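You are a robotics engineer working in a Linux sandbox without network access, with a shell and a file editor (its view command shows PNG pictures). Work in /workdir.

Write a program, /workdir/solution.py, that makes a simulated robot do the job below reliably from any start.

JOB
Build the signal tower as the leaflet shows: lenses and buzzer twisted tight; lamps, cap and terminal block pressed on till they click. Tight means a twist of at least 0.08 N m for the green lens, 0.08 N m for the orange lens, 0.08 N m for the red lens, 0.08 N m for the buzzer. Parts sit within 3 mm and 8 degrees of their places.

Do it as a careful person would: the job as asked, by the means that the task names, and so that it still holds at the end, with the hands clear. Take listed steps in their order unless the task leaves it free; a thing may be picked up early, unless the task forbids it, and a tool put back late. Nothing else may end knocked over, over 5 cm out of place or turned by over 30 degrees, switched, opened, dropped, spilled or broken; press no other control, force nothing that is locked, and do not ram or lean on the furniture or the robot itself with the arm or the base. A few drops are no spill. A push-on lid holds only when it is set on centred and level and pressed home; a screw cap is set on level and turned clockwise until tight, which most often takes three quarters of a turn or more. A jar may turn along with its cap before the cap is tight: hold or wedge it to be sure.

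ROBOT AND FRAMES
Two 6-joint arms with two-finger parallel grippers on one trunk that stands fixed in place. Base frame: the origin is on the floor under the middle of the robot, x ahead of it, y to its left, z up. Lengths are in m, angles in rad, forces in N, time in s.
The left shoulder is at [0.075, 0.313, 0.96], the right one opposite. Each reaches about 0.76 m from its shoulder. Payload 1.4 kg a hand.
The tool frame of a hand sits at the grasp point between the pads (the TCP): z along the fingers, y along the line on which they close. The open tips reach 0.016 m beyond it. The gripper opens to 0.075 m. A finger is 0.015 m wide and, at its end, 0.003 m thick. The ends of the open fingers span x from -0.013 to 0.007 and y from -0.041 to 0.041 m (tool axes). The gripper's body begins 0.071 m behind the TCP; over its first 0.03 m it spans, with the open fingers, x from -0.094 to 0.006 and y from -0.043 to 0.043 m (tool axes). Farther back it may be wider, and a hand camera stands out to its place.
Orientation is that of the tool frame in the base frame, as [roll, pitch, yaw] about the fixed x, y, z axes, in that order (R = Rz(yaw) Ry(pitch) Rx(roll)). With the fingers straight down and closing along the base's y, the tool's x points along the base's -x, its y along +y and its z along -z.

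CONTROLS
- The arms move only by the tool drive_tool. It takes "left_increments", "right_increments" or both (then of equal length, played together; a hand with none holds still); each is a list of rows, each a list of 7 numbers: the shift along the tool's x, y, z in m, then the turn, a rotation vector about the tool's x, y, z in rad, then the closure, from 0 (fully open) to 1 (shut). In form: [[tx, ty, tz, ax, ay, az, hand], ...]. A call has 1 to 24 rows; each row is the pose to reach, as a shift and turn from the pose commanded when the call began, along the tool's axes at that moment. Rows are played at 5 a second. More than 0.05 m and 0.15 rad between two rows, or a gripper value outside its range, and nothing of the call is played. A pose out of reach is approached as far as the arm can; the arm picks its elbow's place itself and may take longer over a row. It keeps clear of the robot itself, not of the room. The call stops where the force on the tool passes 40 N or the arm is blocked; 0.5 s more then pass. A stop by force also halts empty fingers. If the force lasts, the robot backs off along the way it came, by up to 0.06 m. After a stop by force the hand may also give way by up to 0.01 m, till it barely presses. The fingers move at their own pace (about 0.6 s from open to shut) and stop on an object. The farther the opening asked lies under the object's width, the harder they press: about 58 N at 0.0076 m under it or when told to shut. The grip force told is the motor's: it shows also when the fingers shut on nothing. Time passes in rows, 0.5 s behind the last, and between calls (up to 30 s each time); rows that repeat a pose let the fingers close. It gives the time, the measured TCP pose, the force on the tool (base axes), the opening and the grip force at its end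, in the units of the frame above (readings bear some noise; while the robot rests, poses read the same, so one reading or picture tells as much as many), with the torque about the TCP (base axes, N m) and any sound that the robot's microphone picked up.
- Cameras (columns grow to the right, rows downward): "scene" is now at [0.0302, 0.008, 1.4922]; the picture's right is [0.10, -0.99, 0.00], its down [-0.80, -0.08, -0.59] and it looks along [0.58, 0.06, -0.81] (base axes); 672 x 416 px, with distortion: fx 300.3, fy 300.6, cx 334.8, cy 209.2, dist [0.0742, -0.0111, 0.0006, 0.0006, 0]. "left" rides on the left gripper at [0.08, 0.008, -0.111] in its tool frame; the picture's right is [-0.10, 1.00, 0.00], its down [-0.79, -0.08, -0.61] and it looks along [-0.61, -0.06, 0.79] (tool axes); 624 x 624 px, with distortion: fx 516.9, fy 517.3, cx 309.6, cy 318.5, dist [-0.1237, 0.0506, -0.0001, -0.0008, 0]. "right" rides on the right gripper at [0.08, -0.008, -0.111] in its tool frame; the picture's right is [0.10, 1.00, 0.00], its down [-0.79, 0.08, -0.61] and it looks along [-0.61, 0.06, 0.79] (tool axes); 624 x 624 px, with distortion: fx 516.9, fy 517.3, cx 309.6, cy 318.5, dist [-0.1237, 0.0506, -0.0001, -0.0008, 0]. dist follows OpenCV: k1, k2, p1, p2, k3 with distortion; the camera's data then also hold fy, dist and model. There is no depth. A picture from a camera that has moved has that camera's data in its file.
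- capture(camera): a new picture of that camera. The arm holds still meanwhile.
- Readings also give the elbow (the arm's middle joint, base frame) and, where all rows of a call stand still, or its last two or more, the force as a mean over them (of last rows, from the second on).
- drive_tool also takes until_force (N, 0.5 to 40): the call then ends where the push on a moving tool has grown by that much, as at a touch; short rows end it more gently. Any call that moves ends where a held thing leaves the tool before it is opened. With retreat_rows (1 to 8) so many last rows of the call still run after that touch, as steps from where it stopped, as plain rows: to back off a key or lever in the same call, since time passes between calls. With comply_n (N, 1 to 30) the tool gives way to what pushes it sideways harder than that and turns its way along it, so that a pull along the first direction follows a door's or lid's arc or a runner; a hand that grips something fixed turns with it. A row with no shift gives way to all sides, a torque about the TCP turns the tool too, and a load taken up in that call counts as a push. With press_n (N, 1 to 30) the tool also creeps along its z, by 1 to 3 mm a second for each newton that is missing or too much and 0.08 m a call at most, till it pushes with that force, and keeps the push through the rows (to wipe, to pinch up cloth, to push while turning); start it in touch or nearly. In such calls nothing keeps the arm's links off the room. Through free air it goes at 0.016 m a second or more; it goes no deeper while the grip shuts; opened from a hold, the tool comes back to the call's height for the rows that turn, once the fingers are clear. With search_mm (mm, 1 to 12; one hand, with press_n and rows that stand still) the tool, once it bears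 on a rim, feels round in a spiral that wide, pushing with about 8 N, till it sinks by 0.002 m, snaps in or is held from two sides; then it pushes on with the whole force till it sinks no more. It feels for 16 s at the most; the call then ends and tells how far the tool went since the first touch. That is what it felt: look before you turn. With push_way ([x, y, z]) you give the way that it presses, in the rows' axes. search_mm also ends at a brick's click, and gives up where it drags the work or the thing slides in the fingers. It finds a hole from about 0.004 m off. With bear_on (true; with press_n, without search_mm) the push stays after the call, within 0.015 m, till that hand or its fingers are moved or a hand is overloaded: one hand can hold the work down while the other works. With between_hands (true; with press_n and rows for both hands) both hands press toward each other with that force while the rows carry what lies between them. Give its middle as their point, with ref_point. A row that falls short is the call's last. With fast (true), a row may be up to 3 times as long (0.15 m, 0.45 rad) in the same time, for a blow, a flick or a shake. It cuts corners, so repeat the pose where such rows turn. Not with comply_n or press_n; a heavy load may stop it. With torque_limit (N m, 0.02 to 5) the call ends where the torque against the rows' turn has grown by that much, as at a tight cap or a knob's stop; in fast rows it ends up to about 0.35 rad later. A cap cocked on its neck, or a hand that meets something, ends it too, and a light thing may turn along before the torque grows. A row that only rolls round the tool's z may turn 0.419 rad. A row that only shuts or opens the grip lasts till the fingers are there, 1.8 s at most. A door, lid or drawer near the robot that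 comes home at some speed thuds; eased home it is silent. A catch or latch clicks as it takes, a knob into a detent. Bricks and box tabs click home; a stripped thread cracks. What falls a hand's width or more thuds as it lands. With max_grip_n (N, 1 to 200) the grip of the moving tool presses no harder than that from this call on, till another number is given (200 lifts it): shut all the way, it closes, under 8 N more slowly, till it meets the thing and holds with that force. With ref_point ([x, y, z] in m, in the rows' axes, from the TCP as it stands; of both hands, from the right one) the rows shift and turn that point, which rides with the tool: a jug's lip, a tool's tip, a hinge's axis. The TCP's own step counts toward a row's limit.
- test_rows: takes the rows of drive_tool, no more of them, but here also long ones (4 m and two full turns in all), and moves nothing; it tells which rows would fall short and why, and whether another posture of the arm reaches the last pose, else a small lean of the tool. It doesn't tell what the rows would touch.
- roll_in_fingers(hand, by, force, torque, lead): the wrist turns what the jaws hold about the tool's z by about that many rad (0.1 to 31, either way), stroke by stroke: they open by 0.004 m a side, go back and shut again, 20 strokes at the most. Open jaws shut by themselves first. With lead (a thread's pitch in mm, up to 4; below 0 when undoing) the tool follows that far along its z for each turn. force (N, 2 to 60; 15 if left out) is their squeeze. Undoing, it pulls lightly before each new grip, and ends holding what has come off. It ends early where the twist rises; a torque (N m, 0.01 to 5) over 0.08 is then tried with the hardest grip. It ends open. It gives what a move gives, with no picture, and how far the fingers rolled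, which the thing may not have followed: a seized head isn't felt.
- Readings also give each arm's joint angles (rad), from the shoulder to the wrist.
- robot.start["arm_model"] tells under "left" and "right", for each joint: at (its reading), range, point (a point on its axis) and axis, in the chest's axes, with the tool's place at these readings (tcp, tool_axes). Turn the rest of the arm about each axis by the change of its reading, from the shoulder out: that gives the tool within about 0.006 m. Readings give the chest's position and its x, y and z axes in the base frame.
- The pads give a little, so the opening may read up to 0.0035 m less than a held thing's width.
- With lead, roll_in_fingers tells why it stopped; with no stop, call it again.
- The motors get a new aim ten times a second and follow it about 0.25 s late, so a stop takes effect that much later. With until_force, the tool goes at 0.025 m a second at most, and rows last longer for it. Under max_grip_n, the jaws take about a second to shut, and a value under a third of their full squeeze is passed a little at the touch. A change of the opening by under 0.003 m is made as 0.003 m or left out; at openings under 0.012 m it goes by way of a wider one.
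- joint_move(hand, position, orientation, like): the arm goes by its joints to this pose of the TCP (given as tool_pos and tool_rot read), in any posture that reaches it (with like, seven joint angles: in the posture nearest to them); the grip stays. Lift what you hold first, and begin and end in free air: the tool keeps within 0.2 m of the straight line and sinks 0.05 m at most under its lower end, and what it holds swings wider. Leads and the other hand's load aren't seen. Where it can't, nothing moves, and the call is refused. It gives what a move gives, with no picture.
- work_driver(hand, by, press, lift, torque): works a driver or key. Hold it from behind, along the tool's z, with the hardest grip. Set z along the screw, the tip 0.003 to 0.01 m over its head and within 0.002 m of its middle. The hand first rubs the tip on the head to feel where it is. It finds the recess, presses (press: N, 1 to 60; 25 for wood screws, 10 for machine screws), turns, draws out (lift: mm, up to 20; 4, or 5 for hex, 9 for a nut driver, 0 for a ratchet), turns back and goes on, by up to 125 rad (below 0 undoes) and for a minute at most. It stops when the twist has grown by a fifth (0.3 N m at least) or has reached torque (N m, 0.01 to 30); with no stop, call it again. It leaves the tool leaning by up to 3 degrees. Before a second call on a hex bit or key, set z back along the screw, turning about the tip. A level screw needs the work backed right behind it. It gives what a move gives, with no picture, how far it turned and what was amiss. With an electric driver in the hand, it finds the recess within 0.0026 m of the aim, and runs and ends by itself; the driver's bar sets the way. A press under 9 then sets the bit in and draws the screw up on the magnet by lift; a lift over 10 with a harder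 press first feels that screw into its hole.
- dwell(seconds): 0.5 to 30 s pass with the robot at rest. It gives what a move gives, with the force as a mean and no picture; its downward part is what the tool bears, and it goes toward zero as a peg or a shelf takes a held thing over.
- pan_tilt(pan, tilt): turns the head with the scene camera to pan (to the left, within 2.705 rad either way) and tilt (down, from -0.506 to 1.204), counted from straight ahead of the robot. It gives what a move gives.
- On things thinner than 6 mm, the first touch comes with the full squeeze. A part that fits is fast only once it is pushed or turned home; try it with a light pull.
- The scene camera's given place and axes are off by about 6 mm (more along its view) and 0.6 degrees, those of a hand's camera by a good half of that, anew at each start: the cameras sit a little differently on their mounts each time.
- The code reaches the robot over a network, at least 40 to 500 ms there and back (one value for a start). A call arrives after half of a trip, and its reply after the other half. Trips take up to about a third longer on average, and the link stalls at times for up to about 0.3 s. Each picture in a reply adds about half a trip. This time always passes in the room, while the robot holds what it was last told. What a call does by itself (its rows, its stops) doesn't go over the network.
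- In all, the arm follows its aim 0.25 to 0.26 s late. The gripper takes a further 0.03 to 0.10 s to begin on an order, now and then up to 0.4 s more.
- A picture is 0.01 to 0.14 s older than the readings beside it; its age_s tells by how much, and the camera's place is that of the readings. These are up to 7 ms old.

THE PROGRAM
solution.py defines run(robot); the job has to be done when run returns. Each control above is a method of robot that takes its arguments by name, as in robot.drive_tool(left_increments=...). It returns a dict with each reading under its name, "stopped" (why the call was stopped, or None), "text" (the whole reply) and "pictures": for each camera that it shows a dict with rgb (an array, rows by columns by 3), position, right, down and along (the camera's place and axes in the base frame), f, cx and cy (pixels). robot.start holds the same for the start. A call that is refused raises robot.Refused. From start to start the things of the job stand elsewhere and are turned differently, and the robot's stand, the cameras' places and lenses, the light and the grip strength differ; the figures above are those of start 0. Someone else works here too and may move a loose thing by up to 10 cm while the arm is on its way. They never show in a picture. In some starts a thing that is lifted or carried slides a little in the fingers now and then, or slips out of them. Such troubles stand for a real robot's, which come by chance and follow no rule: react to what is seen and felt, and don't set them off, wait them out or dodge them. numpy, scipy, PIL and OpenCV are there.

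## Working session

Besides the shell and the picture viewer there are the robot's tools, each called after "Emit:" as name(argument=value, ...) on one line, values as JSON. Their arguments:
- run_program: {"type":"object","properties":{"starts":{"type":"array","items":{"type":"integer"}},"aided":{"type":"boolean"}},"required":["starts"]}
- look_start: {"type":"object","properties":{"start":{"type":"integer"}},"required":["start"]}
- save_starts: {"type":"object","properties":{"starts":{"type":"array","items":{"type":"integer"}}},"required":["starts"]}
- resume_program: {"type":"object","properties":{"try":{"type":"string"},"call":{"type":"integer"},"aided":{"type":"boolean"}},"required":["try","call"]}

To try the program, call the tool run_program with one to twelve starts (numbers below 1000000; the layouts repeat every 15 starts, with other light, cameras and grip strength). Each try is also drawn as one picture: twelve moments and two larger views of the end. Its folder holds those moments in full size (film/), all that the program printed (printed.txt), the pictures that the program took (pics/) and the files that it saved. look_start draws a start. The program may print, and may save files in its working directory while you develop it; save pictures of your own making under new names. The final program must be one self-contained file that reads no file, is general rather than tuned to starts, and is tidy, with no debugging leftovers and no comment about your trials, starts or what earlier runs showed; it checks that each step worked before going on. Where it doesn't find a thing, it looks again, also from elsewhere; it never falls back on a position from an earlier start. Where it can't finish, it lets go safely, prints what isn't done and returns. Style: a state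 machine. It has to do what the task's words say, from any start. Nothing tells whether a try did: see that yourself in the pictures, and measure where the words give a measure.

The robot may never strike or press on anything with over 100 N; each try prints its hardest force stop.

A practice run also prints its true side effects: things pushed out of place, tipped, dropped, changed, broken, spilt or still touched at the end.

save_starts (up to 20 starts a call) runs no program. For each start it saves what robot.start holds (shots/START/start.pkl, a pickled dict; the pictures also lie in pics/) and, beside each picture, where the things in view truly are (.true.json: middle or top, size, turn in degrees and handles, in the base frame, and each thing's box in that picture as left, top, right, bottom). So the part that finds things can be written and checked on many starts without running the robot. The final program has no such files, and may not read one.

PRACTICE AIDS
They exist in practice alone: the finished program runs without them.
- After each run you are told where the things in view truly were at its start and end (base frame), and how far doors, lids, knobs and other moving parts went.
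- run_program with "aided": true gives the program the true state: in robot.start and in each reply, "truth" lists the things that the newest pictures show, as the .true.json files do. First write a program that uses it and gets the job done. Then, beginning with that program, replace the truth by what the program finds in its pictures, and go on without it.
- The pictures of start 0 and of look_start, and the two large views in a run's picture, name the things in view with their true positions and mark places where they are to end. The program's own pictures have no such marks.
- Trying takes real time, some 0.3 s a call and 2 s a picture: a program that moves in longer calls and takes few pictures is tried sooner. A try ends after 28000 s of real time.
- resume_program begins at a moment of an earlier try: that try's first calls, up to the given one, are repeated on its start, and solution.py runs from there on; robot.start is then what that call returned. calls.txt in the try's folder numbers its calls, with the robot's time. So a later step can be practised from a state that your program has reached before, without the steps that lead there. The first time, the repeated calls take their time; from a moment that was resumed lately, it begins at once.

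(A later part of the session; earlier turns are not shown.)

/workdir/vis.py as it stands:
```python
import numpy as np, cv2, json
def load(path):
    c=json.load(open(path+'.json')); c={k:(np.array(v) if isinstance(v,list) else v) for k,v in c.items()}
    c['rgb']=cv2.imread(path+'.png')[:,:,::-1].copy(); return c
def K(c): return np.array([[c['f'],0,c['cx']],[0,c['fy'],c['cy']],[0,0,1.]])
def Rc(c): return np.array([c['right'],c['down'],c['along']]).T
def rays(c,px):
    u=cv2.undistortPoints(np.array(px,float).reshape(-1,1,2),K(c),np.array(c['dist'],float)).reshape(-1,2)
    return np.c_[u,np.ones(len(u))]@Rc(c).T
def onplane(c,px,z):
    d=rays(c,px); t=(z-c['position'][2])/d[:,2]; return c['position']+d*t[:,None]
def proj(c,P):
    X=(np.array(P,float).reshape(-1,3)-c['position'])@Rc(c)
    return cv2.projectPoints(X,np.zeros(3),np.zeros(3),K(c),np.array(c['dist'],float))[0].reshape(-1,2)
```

View /workdir/tmp/a.png

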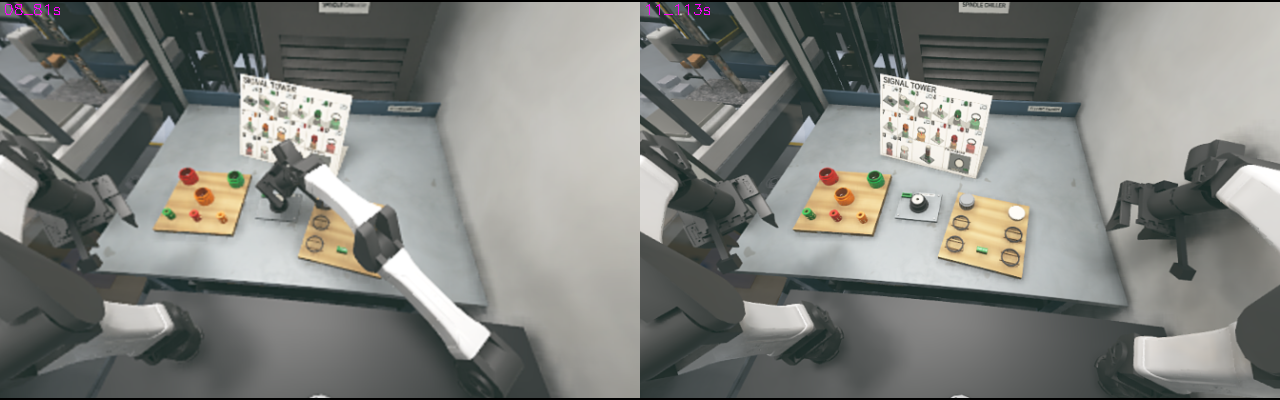

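```bash
cd /workdir && ls -la . src runs && cat src/a_head.py src/b_shape.py
```

```text
.:
total 96
drwxr-xr-x  8 agent agent 4096 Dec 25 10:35 .
drwxr-xr-x 22 root  root  4096 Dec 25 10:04 ..
-rw-r--r--  1 agent agent  761 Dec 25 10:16 crop.py
-rw-r--r--  1 agent agent 2659 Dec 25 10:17 devlib.py
-rw-r--r--  1 agent agent 1360 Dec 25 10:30 dv.py
-rw-r--r--  1 agent agent 1580 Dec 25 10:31 exp.py
-rw-r--r--  1 agent agent 2273 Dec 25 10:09 kin.py
-rw-r--r--  1 agent agent  847 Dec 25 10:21 lm.py
-rw-r--r--  1 agent agent 1604 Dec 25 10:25 m1.py
-rw-r--r--  1 agent agent 4022 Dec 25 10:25 m2.py
-rw-r--r--  1 agent agent 6582 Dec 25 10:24 meas.py
-rw-r--r--  1 agent agent  706 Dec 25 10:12 mont.py
drwxr-xr-x  2 agent agent 4096 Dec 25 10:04 pics
drwxr-xr-x  9 agent agent 4096 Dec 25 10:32 runs
drwxr-xr-x 17 agent agent 4096 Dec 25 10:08 shots
-rw-r--r--  1 agent agent 4239 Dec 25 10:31 solution.py
drwxr-xr-x  2 agent agent 4096 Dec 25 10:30 src
drwxr-xr-x  3 agent agent 4096 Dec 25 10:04 start0
-rw-r--r--  1 agent agent 1028 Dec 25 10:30 t1.py
-rw-r--r--  1 agent agent  833 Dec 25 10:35 t2.py
drwxr-xr-x  2 agent agent 4096 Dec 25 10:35 tmp
-rw-r--r--  1 agent agent  807 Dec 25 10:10 vis.py

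runs:
total 36
drwxr-xr-x 9 agent agent 4096 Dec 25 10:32 .
drwxr-xr-x 8 agent agent 4096 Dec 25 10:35 ..
drwxr-xr-x 4 agent agent 4096 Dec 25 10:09 002_start0
drwxr-xr-x 4 agent agent 4096 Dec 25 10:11 003_start0
drwxr-xr-x 4 agent agent 4096 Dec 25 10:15 004_start0
drwxr-xr-x 4 agent agent 4096 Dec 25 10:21 005_start0
drwxr-xr-x 4 agent agent 4096 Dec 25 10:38 006_start13
drwxr-xr-x 4 agent agent 4096 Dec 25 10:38 006_start2
drwxr-xr-x 4 agent agent 4096 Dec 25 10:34 006_start5

src:
total 32
drwxr-xr-x 2 agent agent 4096 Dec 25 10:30 .
drwxr-xr-x 8 agent agent 4096 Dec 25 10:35 ..
-rw-r--r-- 1 agent agent 1950 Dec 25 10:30 a_head.py
-rw-r--r-- 1 agent agent 7040 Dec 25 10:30 b_shape.py
-rw-r--r-- 1 agent agent 9582 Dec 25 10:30 c_see.py
"""Builds the signal tower of the leaflet with two arms, guided by the hand cameras."""
import itertools
from dataclasses import dataclass, field

import cv2
import numpy as np
from numpy.lib.stride_tricks import sliding_window_view
from scipy.spatial.transform import Rotation

MM = 0.001
UP = np.array([0.0, 0.0, 1.0])


# ---------------------------------------------------------------- poses (4 x 4 matrices)

def pose(position=(0, 0, 0), axes=None):
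    matrix = np.eye(4)
    matrix[:3, 3] = position
    if axes is not None:
        matrix[:3, :3] = axes
    return matrix


def turn(vector):
    return Rotation.from_rotvec(vector).as_matrix()


def turn_vector(axes):
    return Rotation.from_matrix(axes).as_rotvec()


def inverse(matrix):
    return pose(-matrix[:3, :3].T @ matrix[:3, 3], matrix[:3, :3].T)


def carry(matrix, points):
    return np.asarray(points) @ matrix[:3, :3].T + matrix[:3, 3]


def nudged(matrix, shift=(0, 0, 0), rotation=(0, 0, 0)):
    """The pose shifted and turned about its own origin, both along the outer axes."""
    return pose(matrix[:3, 3] + shift, turn(rotation) @ matrix[:3, :3])


def difference(goal, start):
    """The shift and turn, as six numbers, that nudge start to goal."""
    return np.r_[goal[:3, 3] - start[:3, 3], turn_vector(goal[:3, :3] @ start[:3, :3].T)]


def unit(vector):
    return vector / (np.linalg.norm(vector, axis=-1, keepdims=True) + 1e-12)


def wrap(angle, period=2 * np.pi):
    return (angle + period / 2) % period - period / 2


def tilt_between(a, b):
    return float(np.arccos(np.clip(a @ b, -1, 1)))


def yaw_of(matrix):
    return float(np.arctan2(matrix[1, 0], matrix[0, 0]))


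def upright(position, yaw=0.0):
    return pose(position, turn(UP * yaw))


def tool_axes(heading, pitch):
    """Fingers down, leaning toward the heading by pitch, and closing level across it."""
    return turn(UP * heading) @ turn([0, -pitch, 0]) @ np.diag([-1.0, 1.0, -1.0])


# ---------------------------------------------------------------- shapes of the parts

@dataclass
class Shape:
    """Edges that a camera can see, and the solids that hide them, in a thing's own frame.

    A profile is a list of (radius, height, weight) rows, from the top outward and down. Its
    corners count in full where they form an outline, and by their weight elsewhere.
    """
    profiles: list = field(default_factory=list)
    lines: list = field(default_factory=list)     # (from, to, weight)
    tubes: list = field(default_factory=list)     # (inner radius, outer radius, bottom, top)
    blocks: list = field(default_factory=list)    # convex solids, as (normals, offsets)

    def __add__(self, other):
        return Shape(self.profiles + other.profiles, self.lines + other.lines,
                     self.tubes + other.tubes, self.blocks + other.blocks)

    def raised(self, height):
        lift = UP * height
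        return Shape([rows + [0, height, 0] for rows in self.profiles],
                     [(a + lift, b + lift, weight) for a, b, weight in self.lines],
                     [(a, b, low + height, high + height) for a, b, low, high in self.tubes],
                     [(normals, offsets + normals @ lift) for normals, offsets in self.blocks])

    def edges(self, eye, spacing):
        """Points, directions and weights along the edges that show from the eye."""
        found = [edge for rows in self.profiles for edge in profile_edges(rows, eye, spacing)]
        found += [line_edge(a, b, weight, spacing) for a, b, weight in self.lines]
        points, along, weights = (np.concatenate(column) for column in zip(*found))
        seen = (weights > 0) & ~self.hides(points, eye)
        return points[seen], along[seen], weights[seen]

    def hides(self, points, eye, margin=-0.3 * MM):
        """Which of the points lie behind the solids, grown by the margin."""
        ray = eye - points + 1e-9
        hidden = np.zeros(len(points), bool)
        level = (ray[:, :2] ** 2).sum(1)
        nearest = -(points[:, :2] * ray[:, :2]).sum(1) / level
        miss = (points[:, :2] ** 2).sum(1) / level - nearest ** 2
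        for inner, outer, low, high in self.tubes:
            ends = (np.array([[low - margin], [high + margin]]) - points[:, 2]) / ray[:, 2]
            half = np.sqrt(np.maximum((outer + margin) ** 2 / level - miss, 0))
            enter = np.maximum(np.maximum(ends.min(0), nearest - half), 0)
            leave = np.minimum(np.minimum(ends.max(0), nearest + half), 1)
            bore = np.sqrt(np.maximum((inner - margin) ** 2 * (inner > 0) / level - miss, 0))
            hidden |= (enter < leave) & ((enter < nearest - bore) | (leave > nearest + bore))
        for normals, offsets in self.blocks:
            rate = ray @ normals.T
            cross = (offsets + margin - points @ normals.T) / rate
            enter = np.where(rate < 0, cross, 0).max(1)
            hidden |= np.maximum(enter, 0) < np.where(rate > 0, cross, 1).min(1)
        return hidden


def line_edge(a, b, weight, spacing):
    count = max(2, int(np.linalg.norm(b - a) / spacing))
    share = np.linspace(0, 1, count + 2)[1:-1, None]
    return a + share * (b - a), np.tile(unit(b - a), (count, 1)), np.full(count, float(weight))


def profile_edges(rows, eye, spacing):
    away, bearing = np.hypot(*eye[:2]), np.arctan2(eye[1], eye[0])
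    steps = np.diff(rows[:, :2], axis=0)
    normals = np.c_[-steps[:, 1], steps[:, 0]]
    for (radius, height, weight), before, after in zip(rows[1:], normals, normals[1:]):
        angle = np.linspace(0, 2 * np.pi, max(12, int(2 * np.pi * radius / spacing)), endpoint=False)
        toward = np.c_[away * np.cos(angle) - radius, np.full(len(angle), eye[2] - height)]
        facing = (toward @ before > 0).astype(int) + (toward @ after > 0)
        convex = before[0] * after[1] - before[1] * after[0] < 0
        out = np.c_[np.cos(angle + bearing), np.sin(angle + bearing), np.zeros(len(angle))]
        yield (radius * out + UP * height, np.cross(UP, out),
               np.choose(facing, [0.0, float(convex), weight]))
    for (radius, top, _), (other, bottom, _) in zip(rows, rows[1:]):
        if radius == other and top - bottom > 2 * MM and away > radius:
            for angle in bearing + np.array([1, -1]) * np.arccos(radius / away):
                side = radius * np.array([np.cos(angle), np.sin(angle), 0])
                yield line_edge(side + UP * top, side + UP * bottom, 1, spacing * 0.6)


def turned(profile, tubes):
    """A round shape from millimetres."""
    return Shape([np.array(profile) * [MM, MM, 1]], tubes=[tuple(np.array(t) * MM) for t in tubes])


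def cuboid(low, high, solid=True):
    """A box from millimetres; one that isn't solid is only the rim of an opening."""
    low, high = np.array(low) * MM, np.array(high) * MM
    corners = [np.array([x, y, 0]) for x, y in
               ((low[0], low[1]), (high[0], low[1]), (high[0], high[1]), (low[0], high[1]))]
    sides = list(zip(corners, corners[1:] + corners[:1]))
    lines = [(a + UP * high[2], b + UP * high[2], 1) for a, b in sides]
    if not solid:
        return Shape(lines=lines)
    lines += [(a + UP * low[2], b + UP * low[2], 0.7) for a, b in sides]
    lines += [(a + UP * low[2], a + UP * high[2], 1) for a in corners]
    return Shape(lines=lines, blocks=[(np.vstack([np.eye(3), -np.eye(3)]), np.r_[high, -low])])


# Each part's origin is the middle of its top.
POST = turned([(4.2, -9, 0), (4.2, -1.2, 0.5), (5.4, 0, 0.3), (19.7, 0, 1), (22.2, 0, 0),
               (23.5, -1.3, 0), (23.5, -11, 0), (27.5, -11, 0), (28, -11.5, 0), (28, -35, 0),
               (32, -35, 0), (34, -37, 0), (34, -39, 0), (0, -39, 0)],
              [(4.2, 22.2, -11, -1.2), (5.4, 22.2, -1.5, 0), (4.2, 23.5, -11.5, -1.3),
               (0, 28, -36, -11.5), (0, 34, -39, -37)])
LENS = turned([(20, -20, 0), (20, 0, 0.7), (22.7, 0, 0), (23.6, -0.9, 0), (23.6, -10.8, 0.3),
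               (28, -10.8, 0.2), (28, -43, 0), (24, -43, 0)],
              [(20, 22.7, -2, 0), (20, 23.6, -12, -0.9), (20, 28, -43, -10.8)])
LAMP = turned([(4.2, -9, 0), (4.2, -1.2, 0.4), (5.4, 0, 0.3), (6.8, 0, 0.6), (13, 0, 0.4),
               (13, -12, 0), (12.8, -12, 0), (12.8, -37, 0), (0, -37, 0)],
              [(5.4, 13, -12, 0), (4.2, 12.8, -10, -1.2), (0, 12.8, -37, -9)])
RING = turned([(26, -5, 0), (24.1, -5, 0), (24.1, 0, 0.1), (28, 0, 0.1), (28, -5, 0), (26, -5, 0)],
              [(24.1, 28, -5, 0)])
BUZZER = turned([(0, 0, 0), (22.2, 0, 0.2), (23.5, -1.3, 0.2), (23.5, -6, 0), (27.3, -6, 0),
                 (28, -6.7, 0.2), (28, -32, 0), (0, -32, 0)],
                [(0, 22.2, -2, 0), (0, 23.5, -7, -1.3), (0, 28, -32, -6.7)])
CAP = turned([(0, 0, 0), (26.2, 0, 0.2), (28, -1.8, 0.2), (28, -14, 0), (0, -14, 0)],
             [(0, 26.2, -2, 0), (0, 28, -14, -1.8)])
BLOCK = cuboid((-17, -6.9, -17.8), (17, 6.9, 0))
TONGUE = cuboid((-14, -4, -26), (14, 4, -17.8))
HEADER = cuboid((-18.1, -8, -10), (18.1, 8, 0)) + cuboid((-14.5, -4.5, 0), (14.5, 4.5, 0), solid=False)
```

```bash
cd /workdir && cat src/c_see.py && cat dv.py devlib.py kin.py
```

```text
# ---------------------------------------------------------------- fitting shapes to pictures

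class View:
    """A picture with its lens and the place of its camera."""
    BINS = 12

    def __init__(self, picture, place=None):
        if place is None:
            axes = np.column_stack([picture[name] for name in ("right", "down", "along")])
            place = pose(picture["position"], Rotation.from_matrix(axes).as_matrix())
        self.place = place
        self.focal = np.array([picture["f"], picture.get("fy", picture["f"])])
        self.centre = np.array([picture["cx"], picture["cy"]])
        self.distortion = np.array(picture.get("dist", np.zeros(5)), float)
        self.rgb = np.asarray(picture["rgb"])
        self.image = cv2.GaussianBlur(self.rgb.astype(np.float32), (0, 0), 0.8)
        self.covers = []      # (shape, pose) of things that may hide what is looked for
        self._edge_maps = None

    @property
    def eye(self):
        return self.place[:3, 3]

    def project(self, points):
        local = (np.asarray(points) - self.eye) @ self.place[:3, :3]
        x, y = np.moveaxis(np.clip(local[..., :2] / np.maximum(local[..., 2:], 1e-3), -2, 2), -1, 0)
        k1, k2, p1, p2, k3 = self.distortion
        r2 = x * x + y * y
        gain = 1 + r2 * (k1 + r2 * (k2 + r2 * k3))
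        return np.stack([x * gain + 2 * p1 * x * y + p2 * (r2 + 2 * x * x),
                         y * gain + 2 * p2 * x * y + p1 * (r2 + 2 * y * y)], -1) * self.focal + self.centre

    def inside(self, pixels, border=4):
        size = np.array(self.rgb.shape[1::-1])
        return ((pixels >= border) & (pixels <= size - 1 - border)).all(-1)

    def covered(self, points):
        hidden = np.zeros(len(points), bool)
        for shape, place in self.covers:
            back = inverse(place)
            hidden |= shape.hides(carry(back, points), carry(back, self.eye), 0.7 * MM)
        return hidden

    def sample(self, pixels, image=None):
        pixels = np.atleast_2d(pixels).astype(np.float32)
        grid = pixels if pixels.ndim == 3 else pixels[None]
        values = cv2.remap(self.image if image is None else image, grid[..., 0], grid[..., 1],
                           cv2.INTER_LINEAR, borderMode=cv2.BORDER_REPLICATE)
        return values if pixels.ndim == 3 else values[0]

    def outline(self, shape, place, spacing):
        """The shape's visible edge points (own frame), their pixels, normals and weights."""
        points, along, weights = shape.edges(carry(inverse(place), self.eye), spacing)
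        world = carry(place, points)
        pixels = self.project(world)
        tangent = unit(self.project(carry(place, points + 1e-4 * along)) - pixels)
        seen = self.inside(pixels) & ~self.covered(world)
        return points[seen], pixels[seen], (tangent[:, ::-1] * [1, -1])[seen], weights[seen]

    def edge_maps(self):
        """Edge strength for each direction, at half size and spread by a pixel or two."""
        if self._edge_maps is None:
            gx = cv2.Sobel(self.image, cv2.CV_32F, 1, 0, scale=1 / 8)
            gy = cv2.Sobel(self.image, cv2.CV_32F, 0, 1, scale=1 / 8)
            xx, xy, yy = (cv2.GaussianBlur((a * b).sum(2), (0, 0), 0.8)
                          for a, b in ((gx, gx), (gx, gy), (gy, gy)))
            maps = []
            for angle in np.arange(self.BINS) * np.pi / self.BINS:
                c, s = float(np.cos(angle)), float(np.sin(angle))
                across = c * c * xx + 2 * c * s * xy + s * s * yy
                strength = saturate(np.sqrt(np.maximum(across - 8 * (xx + yy - across), 0)))
                maps.append(cv2.GaussianBlur(strength, (0, 0), 1.0)[::2, ::2])
            self._edge_maps = np.array(maps)
        return self._edge_maps

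    def nearest_edges(self, pixels, normals, reach):
        """Along each normal: how far off the likeliest edge lies, and how strong it is."""
        steps = np.arange(-reach - 1, reach + 1.01, 0.5)
        line = pixels[:, None] + steps[:, None] * normals[:, None]
        side = (normals[:, ::-1] * [1, -1])[:, None]
        profile = sum(self.sample(line + k * side) for k in (-1.5, 0, 1.5)) / 3
        slope = np.linalg.norm(profile[:, 2:] - profile[:, :-2], axis=2)
        inner, steps = slope[:, 1:-1], steps[2:-2]
        peak = (inner >= slope[:, 2:]) & (inner > slope[:, :-2])
        merit = peak * saturate(inner) * np.exp(-0.5 * (steps / (0.8 * reach)) ** 2)
        best, row = merit.argmax(1), np.arange(len(pixels))
        a, b, c = (slope[row, best + k] for k in range(3))
        offset = steps[best] + np.clip(0.25 * (a - c) / np.minimum(a - 2 * b + c, -1e-6), -0.5, 0.5)
        return offset, b * (merit.max(1) > 0)


def saturate(slope):
    return slope / (slope + 8.0)


@dataclass
class Fit:
    place: np.ndarray
    score: float       # mean edge strength under the outline
    support: float     # share of the outline that lies on an edge
    count: int


def sight_axes(view, point):
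    """Unit vectors across (level), up and along the line of sight to a point."""
    along = unit(point - view.eye)
    across = unit(np.cross(along, UP))
    return across, np.cross(across, along), along


def candidates(view, shape, guess, shift, tilt, spin, keep):
    """The best placings of the shape near the guess, by a search over the edge maps."""
    distance = np.linalg.norm(guess[:3, 3] - view.eye)
    scale = view.focal[0] / distance
    across, up, along = sight_axes(view, guess[:3, 3])
    radius = int(np.ceil(shift * scale / 2))
    pad = radius + 40
    windows = sliding_window_view(np.pad(view.edge_maps(), ((0, 0), (pad, pad), (pad, pad))),
                                  (2 * radius + 1,) * 2, axis=(1, 2))

    def grid(extent, step):
        count = int(np.ceil(extent / step - 0.3))
        return np.linspace(-extent, extent, 2 * count + 1) if count > 0 else [0.0]

    found = []
    for twist in grid(spin, 0.05):
        base = nudged(guess, rotation=guess[:3, 2] * twist)
        points, pixels, normals, weights = view.outline(shape, base, 9 / scale)
        if len(points) < 12:
            continue
        size = np.linalg.norm(pixels - pixels.mean(0), axis=1).max()
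        bins = np.round(np.arctan2(normals[:, 1], normals[:, 0]) / np.pi * view.BINS).astype(int) % view.BINS
        for depth, nod, lean in itertools.product(grid(shift, 3 * distance / size),
                                                  grid(tilt, 4 / size), grid(tilt, 4 / size)):
            place = nudged(base, along * depth, across * nod + np.cross(UP, across) * lean)
            cells = np.round(view.project(carry(place, points)) / 2).astype(int) + pad - radius
            cells = np.clip(cells, 0, np.array(windows.shape[2:0:-1]) - 1)
            scores = np.tensordot(weights / weights.sum(), windows[bins, cells[:, 1], cells[:, 0]], 1)
            row, column = np.unravel_index(scores.argmax(), scores.shape)
            found.append((scores[row, column], place, 2.0 * (np.array([column, row]) - radius)))
    chosen = []
    for _, place, offset in sorted(found, key=lambda item: -item[0])[:12 * keep]:
        origin = place[:3, 3]
        slopes = (view.project([origin + 1e-3 * across, origin + 1e-3 * up]) - view.project(origin)).T
        a, b = 1e-3 * np.linalg.solve(slopes, offset)
        place = nudged(place, a * across + b * up)
        weigh = np.array([1 / 0.0025] * 3 + [1 / 0.05] * 3)
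        if all(np.linalg.norm(difference(place, other) * weigh) > 1 for other in chosen):
            chosen.append(place)
    return chosen[:keep]


def refine(view, shape, place, guess, spread, reaches=(4, 3, 2, 1.5, 1.5)):
    """Pulls the shape onto the picture's edges; spread is how far it may be from the guess."""
    spacing = 4 * np.linalg.norm(place[:3, 3] - view.eye) / view.focal[0]
    for reach in reaches:
        points, pixels, normals, weights = view.outline(shape, place, spacing)
        if len(points) < 20:
            return Fit(place, 0.0, 0.0, len(points))
        offsets, slopes = view.nearest_edges(pixels, normals, reach)
        world = carry(place, points)
        pull = np.stack([((view.project(world + 1e-5 * axis) - pixels) * normals).sum(1) / 1e-5
                         for axis in np.eye(3)], 1)
        rates = np.hstack([pull, np.cross(world - place[:3, 3], pull)])
        own = np.kron(np.eye(2), place[:3, :3].T)
        prior = own.T @ np.diag(1 / np.square(spread)) @ own
        step = np.zeros(6)
        for _ in range(4):
            trust = weights * saturate(slopes) / (1 + ((rates @ step - offsets) / (0.3 * reach)) ** 2)
            step = np.linalg.solve(rates.T @ (trust[:, None] * rates) + prior,
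                                   rates.T @ (trust * offsets) + prior @ difference(guess, place))
        place = nudged(place, step[:3], step[3:])
    close = np.exp(-0.5 * ((rates @ step - offsets) / 0.8) ** 2)
    return Fit(place, float(np.average(saturate(slopes) * close, weights=weights)),
               float(np.average((slopes > 2.5) & (close > 0.5), weights=weights)), len(points))


def locate(view, shape, guess, shift, tilt, spin=0.0, keep=5):
    """The best fit of the shape within about this shift, tilt and spin of the guess."""
    spread = np.array([shift / 2] * 3 + [tilt / 2 + 1e-4] * 2 + [spin / 2 + 1e-4])
    starts = [guess] + candidates(view, shape, guess, shift, tilt, spin, keep)
    fits = [refine(view, shape, start, guess, spread) for start in starts]
    most = max(fit.count for fit in fits)
    return max(fits, key=lambda fit: fit.score * min(1.0, fit.count / (0.85 * most + 1)))

"""dev helpers around the sources"""
import glob,pickle,json,sys,time
for _f in sorted(glob.glob('/workdir/src/*.py')): exec(compile(open(_f).read(),_f,'exec'))
np.set_printoptions(precision=2,suppress=True,linewidth=170)
from vis import load
def overlay(items,out='tmp/a.png',size=380,cols=5,gamma=0.7):
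    """items: (view,[(shape,place)],label)"""
    ims=[]
    for v,things,label in items:
        px=[v.outline(s,p,1.5*MM)[1] for s,p in things]; allp=np.vstack(px+[v.project(things[0][1][:3,3])[None]])
        im=(255*(v.rgb[:,:,::-1]/255.)**gamma).astype('u1'); c=(allp.min(0)+allp.max(0))/2; h=np.ptp(allp,axis=0).max()/2+15; k=size/2/h
        if v.rgb.shape[0]==v.rgb.shape[1]: k=-k
        M=np.array([[k,0,size/2-k*c[0]],[0,k,size/2-k*c[1]]]); im=cv2.warpAffine(im,M,(size,size),flags=cv2.INTER_CUBIC)
        for p,col in zip(px,[(255,255,0),(255,0,255),(0,255,255)]*3):
            for q in p@M[:,:2].T+M[:,2]: cv2.circle(im,(int(q[0]*16),int(q[1]*16)),13,col,-1,cv2.LINE_AA,4)
        cv2.putText(im,label,(3,14),0,0.45,(0,0,0),3); cv2.putText(im,label,(3,14),0,0.45,(255,255,255),1); ims.append(im)
    while len(ims)%cols and len(ims)>cols: ims.append(ims[0]*0)
    cv2.imwrite(out,np.vstack([np.hstack(ims[i:i+cols]) for i in range(0,len(ims),cols)]))
def show(d): return '%s mm %s deg'%(np.round(d[:3]*1e3,1),np.round(np.degrees(d[3:]),1))
import numpy as np, pickle, cv2
from scipy.spatial.transform import Rotation as Rot
np.set_printoptions(precision=1,suppress=True,linewidth=170)
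def tool_R(yaw=0.0, pitch=0.0):
    R0=np.diag([-1.,1,-1])
    return Rot.from_euler('z',yaw).as_matrix()@Rot.from_euler('y',-pitch).as_matrix()@R0
BASE={'left':np.array([0.06,0.3]),'right':np.array([0.06,-0.3])}
def az(h,p): return np.arctan2(p[1]-BASE[h][1],p[0]-BASE[h][0])
class Dev:
    def __init__(s,robot):
        s.r=robot; s.last=robot.start; s.cmd={h:s.meas(h) for h in BASE}; s.g={h:0 for h in BASE}; s.log=[]
        s.truth={}
        for t in robot.start.get('truth',[]): s.truth.setdefault(t['name'],[]).append(t)
    def meas(s,h): return np.array(s.last[h+'_tool_pos']),Rot.from_euler('xyz',s.last[h+'_tool_rot']).as_matrix()
    def rep(s,tag,h,r):
        s.last=r; p,R=s.cmd[h]; pm,Rm=s.meas(h)
        extra=[l for l in r['text'].split('\n') if not l.startswith(('left_','right_','chest','head','time','left joints','right joints'))]
        print(tag,h[0],r['time'],'p',pm*1e3,'err',(pm-p)*1e3,Rot.from_matrix(Rm@R.T).as_rotvec()*1e3,'F',r[h+'_wrist_force'],'T',r[h+'_ft_torque'],'w',r[h+'_grip_width'],r[h+'_grip_force'],r['stopped'] or '',extra or '')
    def jm(s,h,p,R):
        try: r=s.r.joint_move(hand=h,position=list(map(float,p)),orientation=Rot.from_matrix(R).as_euler('xyz').tolist())
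        except s.r.Refused as e: print('refused',p,e); return
        s.cmd[h]=(np.array(p,float),R); s.rep('jm',h,r)
    def to(s,h,p1,R1=None,n=None,hold=0,g=None,**k):
        p,R=s.cmd[h]; R1=R if R1 is None else R1; p1=np.array(p1,float)
        l=R.T@(p1-p); w=Rot.from_matrix(R.T@R1).as_rotvec()
        if g is not None: s.g[h]=g
        n=n or max(1,int(np.ceil(max(np.linalg.norm(l)/0.025,np.linalg.norm(w)/0.12))))
        rows=[[*(l*(i+1)/n),*(w*(i+1)/n),s.g[h]] for i in range(n)]; rows+=rows[-1:]*hold
        r=s.r.drive_tool(**{h+'_increments':np.array(rows).tolist()},**k); s.cmd[h]=(p1,R1); s.rep('to',h,r)
        if r['stopped']: s.cmd[h]=s.meas(h)
        return r
    def mv(s,h,d,**k): return s.to(h,s.cmd[h][0]+np.array(d),**k)
    def grip(s,h,g,**k): return s.mv(h,[0,0,0],g=g,hold=k.pop('hold',1),**k)
    def dw(s,h,t): s.rep('dwell',h,s.r.dwell(seconds=t))
    def cap(s,c,tag=''):
        r=s.r.capture(camera=c); pic=r['pictures'][c]
        s.log.append(dict(cam=c,tag=tag,pic=pic,read={k:v for k,v in s.last.items() if k not in('pictures',)},truth=r.get('truth')))
        return pic
    def save(s): pickle.dump(dict(log=s.log,start={k:v for k,v in s.r.start.items()}),open('log.pkl','wb'))
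    def at(s,name,i=0): return np.array(s.truth[name][i]['centre'])
import numpy as np, pickle
from scipy.spatial.transform import Rotation as Rot
def tool_R(yaw=0.0, pitch=0.0):
    R0=np.diag([-1.,1,-1])
    return Rot.from_euler('z',yaw).as_matrix()@Rot.from_euler('y',-pitch).as_matrix()@R0
IDX=[0,1,3,4,5,6]
class Arm:
    def __init__(s,start,h):
        m=start['arm_model'][h]
        s.at=np.array(m['at'])[IDX]; s.rng=np.array(m['range'])[IDX]
        c=np.array(start['chest position']); A=np.array(start['chest axes']).T
        s.pt=np.array(m['point'])[IDX]@A.T+c; s.ax=np.array(m['axis'])[IDX]@A.T
        s.ax/=np.linalg.norm(s.ax,axis=1)[:,None]
        s.tcp=A@np.array(m['tcp'])+c; s.R=A@np.array(m['tool_axes']).T
        s.R=Rot.from_matrix(s.R).as_matrix()
    def fk(s,q,full=False):
        R=np.eye(3); t=np.zeros(3); P=[];Ax=[]
        for i in range(6):
            P.append(R@s.pt[i]+t); Ax.append(R@s.ax[i])
            Ri=Rot.from_rotvec(s.ax[i]*(q[i]-s.at[i])).as_matrix()
            t=t+R@(s.pt[i]-Ri@s.pt[i]); R=R@Ri
        p=R@s.tcp+t; Rt=R@s.R
        if full: return p,Rt,np.array(P),np.array(Ax)
        return p,Rt
    def jac(s,q):
        p,R,P,A=s.fk(q,True)
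        return np.vstack([np.cross(A,p-P).T,A.T])
    def ik(s,p,R,q0=None,clip=True):
        q=np.array(s.at if q0 is None else q0,float)
        for it in range(80):
            pp,RR=s.fk(q); e=np.r_[p-pp,0.3*Rot.from_matrix(R@RR.T).as_rotvec()]
            if np.linalg.norm(e)<1e-5: break
            J=s.jac(q); J[3:]*=0.3
            dq=J.T@np.linalg.solve(J@J.T+1e-5*np.eye(6),e)
            q=q+dq*min(1,0.4/np.abs(dq).max())
            if clip: q=np.clip(q,s.rng[:,0],s.rng[:,1])
        return q,np.linalg.norm(e)
if __name__=='__main__':
    s=pickle.load(open('shots/0/start.pkl','rb'))
    np.set_printoptions(precision=3,suppress=True,linewidth=150)
    L=Arm(s,'left');Rr=Arm(s,'right')
    print(L.fk(np.array([0.26, 0.398, 1.333, 1.114, 1.641, 0.244])))
    print(L.fk(np.zeros(6)+[0,0,1.5708,0,1.5708,0],True))
    for z in [0.78,0.85,0.92,1.0,1.05]:
        for pitch in [0,0.3,0.6]:
            out=[]
            for r in np.arange(0.2,0.8,0.01):
                q,e=L.ik(np.array([0.06+r,0.3,z]),tool_R(0,pitch))
                if e<1e-4: out.append(r)
            print(z,pitch,out[0].round(2),out[-1].round(2))
```

View /workdir/start0/pics/000_scene.png

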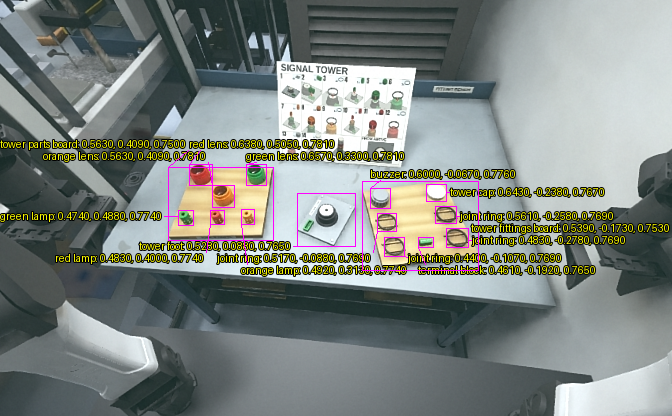

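```bash
cd /workdir && cat exp.py && cat t2.py lm.py vis.py && python3 -c "
import pickle,numpy as np
s=pickle.load(open('shots/0/start.pkl','rb'))
print(s.keys()); print(s['arm_model']['left']); print({k:(v if k!='rgb' else v.shape) for k,v in s['pictures']['left'].items()})
p=pickle.load(open('runs/006_start2/press.pkl','rb')); print(len(p)); print(p[0])
"; cat shots/0/pics/000_scene.true.json | head -c 1500
```

```text
def run(robot):
    d=Dev(robot); L,Rr='left','right'
    park={L:[0.25,0.48,0.98],Rr:[0.25,-0.48,0.98]}
    for h in(L,Rr): d.jm(h,park[h],tool_R(az(h,park[h]),0.3)); d.dw(h,0.5); d.cap(h,'park')
    d.cap('scene','scene')
    f=d.at('tower foot')
    for h in(L,Rr):
        a=az(h,f); far=np.linalg.norm(f[:2]-BASE[h]); pi=0.65 if far<0.6 else 0.8
        d.jm(h,[f[0],f[1],0.9],tool_R(a,pi+0.1))
        for dy,p,z in[(0,pi,0.835),(0.35,pi,0.835),(0.7,pi,0.835),(0.35,pi,0.835),(0,pi,0.835),(-0.35,pi,0.835),(-0.7,pi,0.835),(0,pi,0.835),(0,pi+0.25,0.85),(0,pi,0.86),(0,pi,0.82)]:
            d.to(h,[f[0],f[1],z],tool_R(a+dy,p),hold=3); d.cap(h,'tower foot')
        if h==L:
            d.grip(h,1,max_grip_n=30,hold=3); d.cap(h,'shut'); P=[]
            for z in[0.805,0.795,0.785,0.775,0.765,0.755,0.765,0.785,0.805,0.83]:
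                r=d.to(h,[f[0]+0.0*np.cos(a),f[1],z],n=3,hold=3); P.append((d.cmd[h],{k:v for k,v in r.items() if k not in('pictures','truth')}))
                if z in(0.805,0.775,0.755): d.cap(h,'press')
            pickle.dump(P,open('press.pkl','wb')); d.grip(h,0)
        d.to(h,[f[0],f[1],0.9],tool_R(a,pi+0.1))
        for name in(['green lamp','orange lamp','green lens','red lens'] if h==L else ['buzzer','tower cap','terminal block']):
            if name not in d.truth: continue
            p=d.at(name); top=d.truth[name][0]['foot_top_z'][1]
            d.to(h,[p[0],p[1],0.86],tool_R(az(h,p),0.65)); d.to(h,[p[0],p[1],top+0.025],hold=3); d.cap(h,name); d.mv(h,[0,0,0.04])
        d.jm(h,park[h],tool_R(az(h,park[h]),0.3))
    d.save()
from dv import *
SH={'tower foot':POST,'green lamp':LAMP,'orange lamp':LAMP,'green lens':LENS,'red lens':LENS,'buzzer':BUZZER,'tower cap':CAP,'terminal block':BLOCK}
for run in sys.argv[1:]:
    D=pickle.load(open(run+'/log.pkl','rb')); out=[]
    T={t['name']:t for t in D['start']['truth']}
    for e in D['log']:
        if e['tag'] not in SH: continue
        t=T[e['tag']]; g=upright([*t['centre'][:2],t['foot_top_z'][1]],np.radians(t['yaw'])); h=e['cam']
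        v=View(e['pic']); f=locate(v,SH[e['tag']],g,0.018,0.1,0.1 if 'block' in e['tag'] else 0)
        q=np.array(e['read'][h+'_joint angles'])[[0,1,3,4,5,6]]
        print(h[0],e['tag'][:11],show(difference(f.place,g)),'%.2f'%f.support,q); out.append((h,e['tag'],g,f.place,v.place,q,f.support))
    pickle.dump((D['start']['arm_model'],out),open(run+'/fits.pkl','wb'))
import sys,pickle,cv2,numpy as np
# lm.py run cols scale filter...
log=pickle.load(open(sys.argv[1]+'/log.pkl','rb'))['log']; cols=int(sys.argv[2]); sc=float(sys.argv[3]); ims=[]
for i,e in enumerate(log):
    if any((f==str(i)) if f.isdigit() else (f in e['tag']) for f in sys.argv[4:]):
        im=e['pic']['rgb'][:,:,::-1]
        if e['cam']!='scene': im=im[::-1,::-1]
        im=cv2.resize(im.copy(),None,fx=sc,fy=sc,interpolation=cv2.INTER_AREA)
        cv2.putText(im,f"{i} {e['tag']} {e['read'].get(e['cam']+'_grip_width')}",(3,14),0,0.5,(255,0,255),1); ims.append(im)
H=max(i.shape[0] for i in ims);W=max(i.shape[1] for i in ims)
ims=[np.pad(i,((0,H-i.shape[0]),(0,W-i.shape[1]),(0,0))) for i in ims]
while len(ims)%cols: ims.append(ims[0]*0)
cv2.imwrite('tmp/a.png',np.vstack([np.hstack(ims[i:i+cols]) for i in range(0,len(ims),cols)]))
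import numpy as np, cv2, json
def load(path):
    c=json.load(open(path+'.json')); c={k:(np.array(v) if isinstance(v,list) else v) for k,v in c.items()}
    c['rgb']=cv2.imread(path+'.png')[:,:,::-1].copy(); return c
def K(c): return np.array([[c['f'],0,c['cx']],[0,c['fy'],c['cy']],[0,0,1.]])
def Rc(c): return np.array([c['right'],c['down'],c['along']]).T
def rays(c,px):
    u=cv2.undistortPoints(np.array(px,float).reshape(-1,1,2),K(c),np.array(c['dist'],float)).reshape(-1,2)
    return np.c_[u,np.ones(len(u))]@Rc(c).T
def onplane(c,px,z):
    d=rays(c,px); t=(z-c['position'][2])/d[:,2]; return c['position']+d*t[:,None]
def proj(c,P):
    X=(np.array(P,float).reshape(-1,3)-c['position'])@Rc(c)
    return cv2.projectPoints(X,np.zeros(3),np.zeros(3),K(c),np.array(c['dist'],float))[0].reshape(-1,2)
dict_keys(['stopped', 'text', 'time', 'left_tool_pos', 'left_tool_rot', 'left_wrist_force', 'left_ft_torque', 'left_grip_width', 'left_grip_force', 'left_joint angles', 'left_elbow', 'right_tool_pos', 'right_tool_rot', 'right_wrist_force', 'right_ft_torque', 'right_grip_width', 'right_grip_force', 'right_joint angles', 'right_elbow', 'chest position', 'chest axes', 'head pan, tilt', 'pictures', 'arm_model'])
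{'at': [-0.73723, 0.07627, 0.0, 1.65649, 1.40045, 1.57952, -0.73583], 'range': [[-2.58309, 3.01942], [-1.53589, 2.05949], [0.0, 0.0], [0.03491, 3.05433], [-1.53589, 1.53589], [0.03491, 3.10669], [-2.05949, 2.05949]], 'point': [[0.06, 0.3, -0.0409], [0.0748, 0.3134, 0.0], [0.0748, 0.3134, 0.0], [0.0897, 0.327, 0.2632], [0.2759, 0.496, 0.2829], [0.3056, 0.523, 0.2093], [0.2764, 0.4969, 0.1736]], 'axis': [[0.0, 0.0, -1.0], [-0.6722, 0.7403, 0.0], [0.0, 0.0, 0.0], [-0.6722, 0.7403, 0.0], [-0.6722, 0.7403, 0.0], [0.7403, 0.6722, 0.0084], [-0.0004, -0.0121, 0.9999]], 'slides': [False, False, False, False, False, False, False], 'tcp': [0.2324, 0.4984, 0.0426], 'tool_axes': [[-1.0, -0.0015, -0.0004], [-0.0015, 0.9999, 0.0121], [0.0004, 0.0121, -0.9999]]}
{'position': array([0.1524, 0.5049, 1.1135]), 'right': array([0.0977, 0.9952, 0.0118]), 'down': array([ 0.7876, -0.0845,  0.6104]), 'along': array([ 0.6084, -0.0503, -0.7921]), 'f': 516.9, 'cx': 309.6, 'cy': 318.5, 'fy': 517.3, 'dist': array([-1.237e-01,  5.060e-02, -1.000e-04, -8.000e-04,  0.000e+00]), 'model': 'radial', 'age_s': 0.031, 'rgb': (624, 624, 3)}
10
((array([0.506, 0.043, 0.805]), array([[-0.6897622 ,  0.49927391,  0.52436026],
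       [ 0.39746387,  0.86644421, -0.30215378],
       [-0.60518641,  0.        , -0.7960838 ]])), {'stopped': None, 'text': "time: 35.1\nleft_tool_pos: [0.5086, 0.0413, 0.8132]\nleft_tool_rot: [3.142, 0.665, 2.622]\nleft_wrist_force: [-0.7, 0.4, 2.4]\nleft_mean force: [-1.05, 0.28, 2.6]\nleft_ft_torque: [0.03, 0.08, -0.01]\nleft_grip_width: 0.0\nleft_grip_force: 33.8\nleft_joint angles: [0.524, 0.698, 0.0, 1.667, 0.112, 1.573, 0.003]\nleft_elbow: [0.2239, 0.205, 1.1621]\nright_tool_pos: [0.25, -0.4807, 0.9796]\nright_tool_rot: [-3.138, 0.297, 2.388]\nright_wrist_force: [0.6, 0.2, 0.5]\nright_mean force: [0.79, -0.05, 0.51]\nright_ft_torque: [-0.01, 0.04, -0.01]\nright_grip_width: 0.075\nright_grip_force: 0.0\nright_joint angles: [-0.757, -0.147, 0.0, 1.953, 1.037, 1.574, -0.003]\nright_elbow: [0.0469, -0.2871, 1.2211]\nleft joints allow a turn about the tool's z of: [2.094, -2.094]\nchest position: [-0.0001, -0.0001, 0.9601]\nchest axes: [[1.0, 0.0, 0.0], [0.0, 1.0, 0.0], [0.0, 0.0, 1.0]]\nhead pan, tilt: [0.091, 1.031]", 'time': 35.1, 'left_tool_pos': [0.5086, 0.0413, 0.8132], 'left_tool_rot': [3.142, 0.665, 2.622], 'left_wrist_force': [-0.7, 0.4, 2.4], 'left_mean force': [-1.05, 0.28, 2.6], 'left_ft_torque': [0.03, 0.08, -0.01], 'left_grip_width': 0.0, 'left_grip_force': 33.8, 'left_joint angles': [0.524, 0.698, 0.0, 1.667, 0.112, 1.573, 0.003], 'left_elbow': [0.2239, 0.205, 1.1621], 'right_tool_pos': [0.25, -0.4807, 0.9796], 'right_tool_rot': [-3.138, 0.297, 2.388], 'right_wrist_force': [0.6, 0.2, 0.5], 'right_mean force': [0.79, -0.05, 0.51], 'right_ft_torque': [-0.01, 0.04, -0.01], 'right_grip_width': 0.075, 'right_grip_force': 0.0, 'right_joint angles': [-0.757, -0.147, 0.0, 1.953, 1.037, 1.574, -0.003], 'right_elbow': [0.0469, -0.2871, 1.2211], "left joints allow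 a turn about the tool's z of": [2.094, -2.094], 'chest position': [-0.0001, -0.0001, 0.9601], 'chest axes': [[1.0, 0.0, 0.0], [0.0, 1.0, 0.0], [0.0, 0.0, 1.0]], 'head pan, tilt': [0.091, 1.031]})
{"time_s": 0.0, "things": [{"name": "tower foot", "centre": [0.528, 0.088, 0.765], "size": [0.15, 0.12, 0.051], "yaw": 159.0, "tilt": 0, "foot_top_z": [0.74, 0.791], "box": [297, 193, 355, 246]}, {"name": "joint ring", "centre": [0.44, -0.107, 0.769], "size": [0.056, 0.056, 0.005], "yaw": -76.0, "tilt": 0, "foot_top_z": [0.767, 0.772], "box": [384, 237, 404, 256]}, {"name": "joint ring", "centre": [0.483, -0.278, 0.769], "size": [0.056, 0.056, 0.005], "yaw": -76.0, "tilt": 0, "foot_top_z": [0.767, 0.772], "box": [446, 228, 468, 247]}, {"name": "joint ring", "centre": [0.517, -0.088, 0.769], "size": [0.056, 0.056, 0.005], "yaw": -76.0, "tilt": 0, "foot_top_z": [0.767, 0.772], "box": [377, 213, 396, 231]}, {"name": "joint ring", "centre": [0.561, -0.258, 0.769], "size": [0.056, 0.056, 0.005], "yaw": -76.0, "tilt": 0, "foot_top_z": [0.767, 0.772], "box": [435, 206, 456, 223]}, {"name": "green lamp", "centre": [0.474, 0.488, 0.774], "size": [0.026, 0.026, 0.046], "yaw": -84.0, "tilt": 0, "foot_top_z": [0.751, 0.797], "box": [178, 210, 193, 225]}, {"name": "green lens", "centre": [0.657, 0.33, 0.781], "size": [0.056, 0.056, 0.043], "yaw": -84.0, "tilt": 0, "foot_top_z": [0.76, 0.803], "box": [246, 164, 266, 185]}, {"name": "orange lamp", "centre": [0.492, 0.313, 0.774], "size": [0.026, 0.026, 0.046], "yaw": -84.0, "tilt": 0, "foot_top_z": [0.751, 0.797], "box": [241, 209, 254, 224]}, {"name": "orange lens", "centre": [0.563, 0.409, 0.781], "size": [0.056, 0.056, 0.043], "yaw": -84
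```

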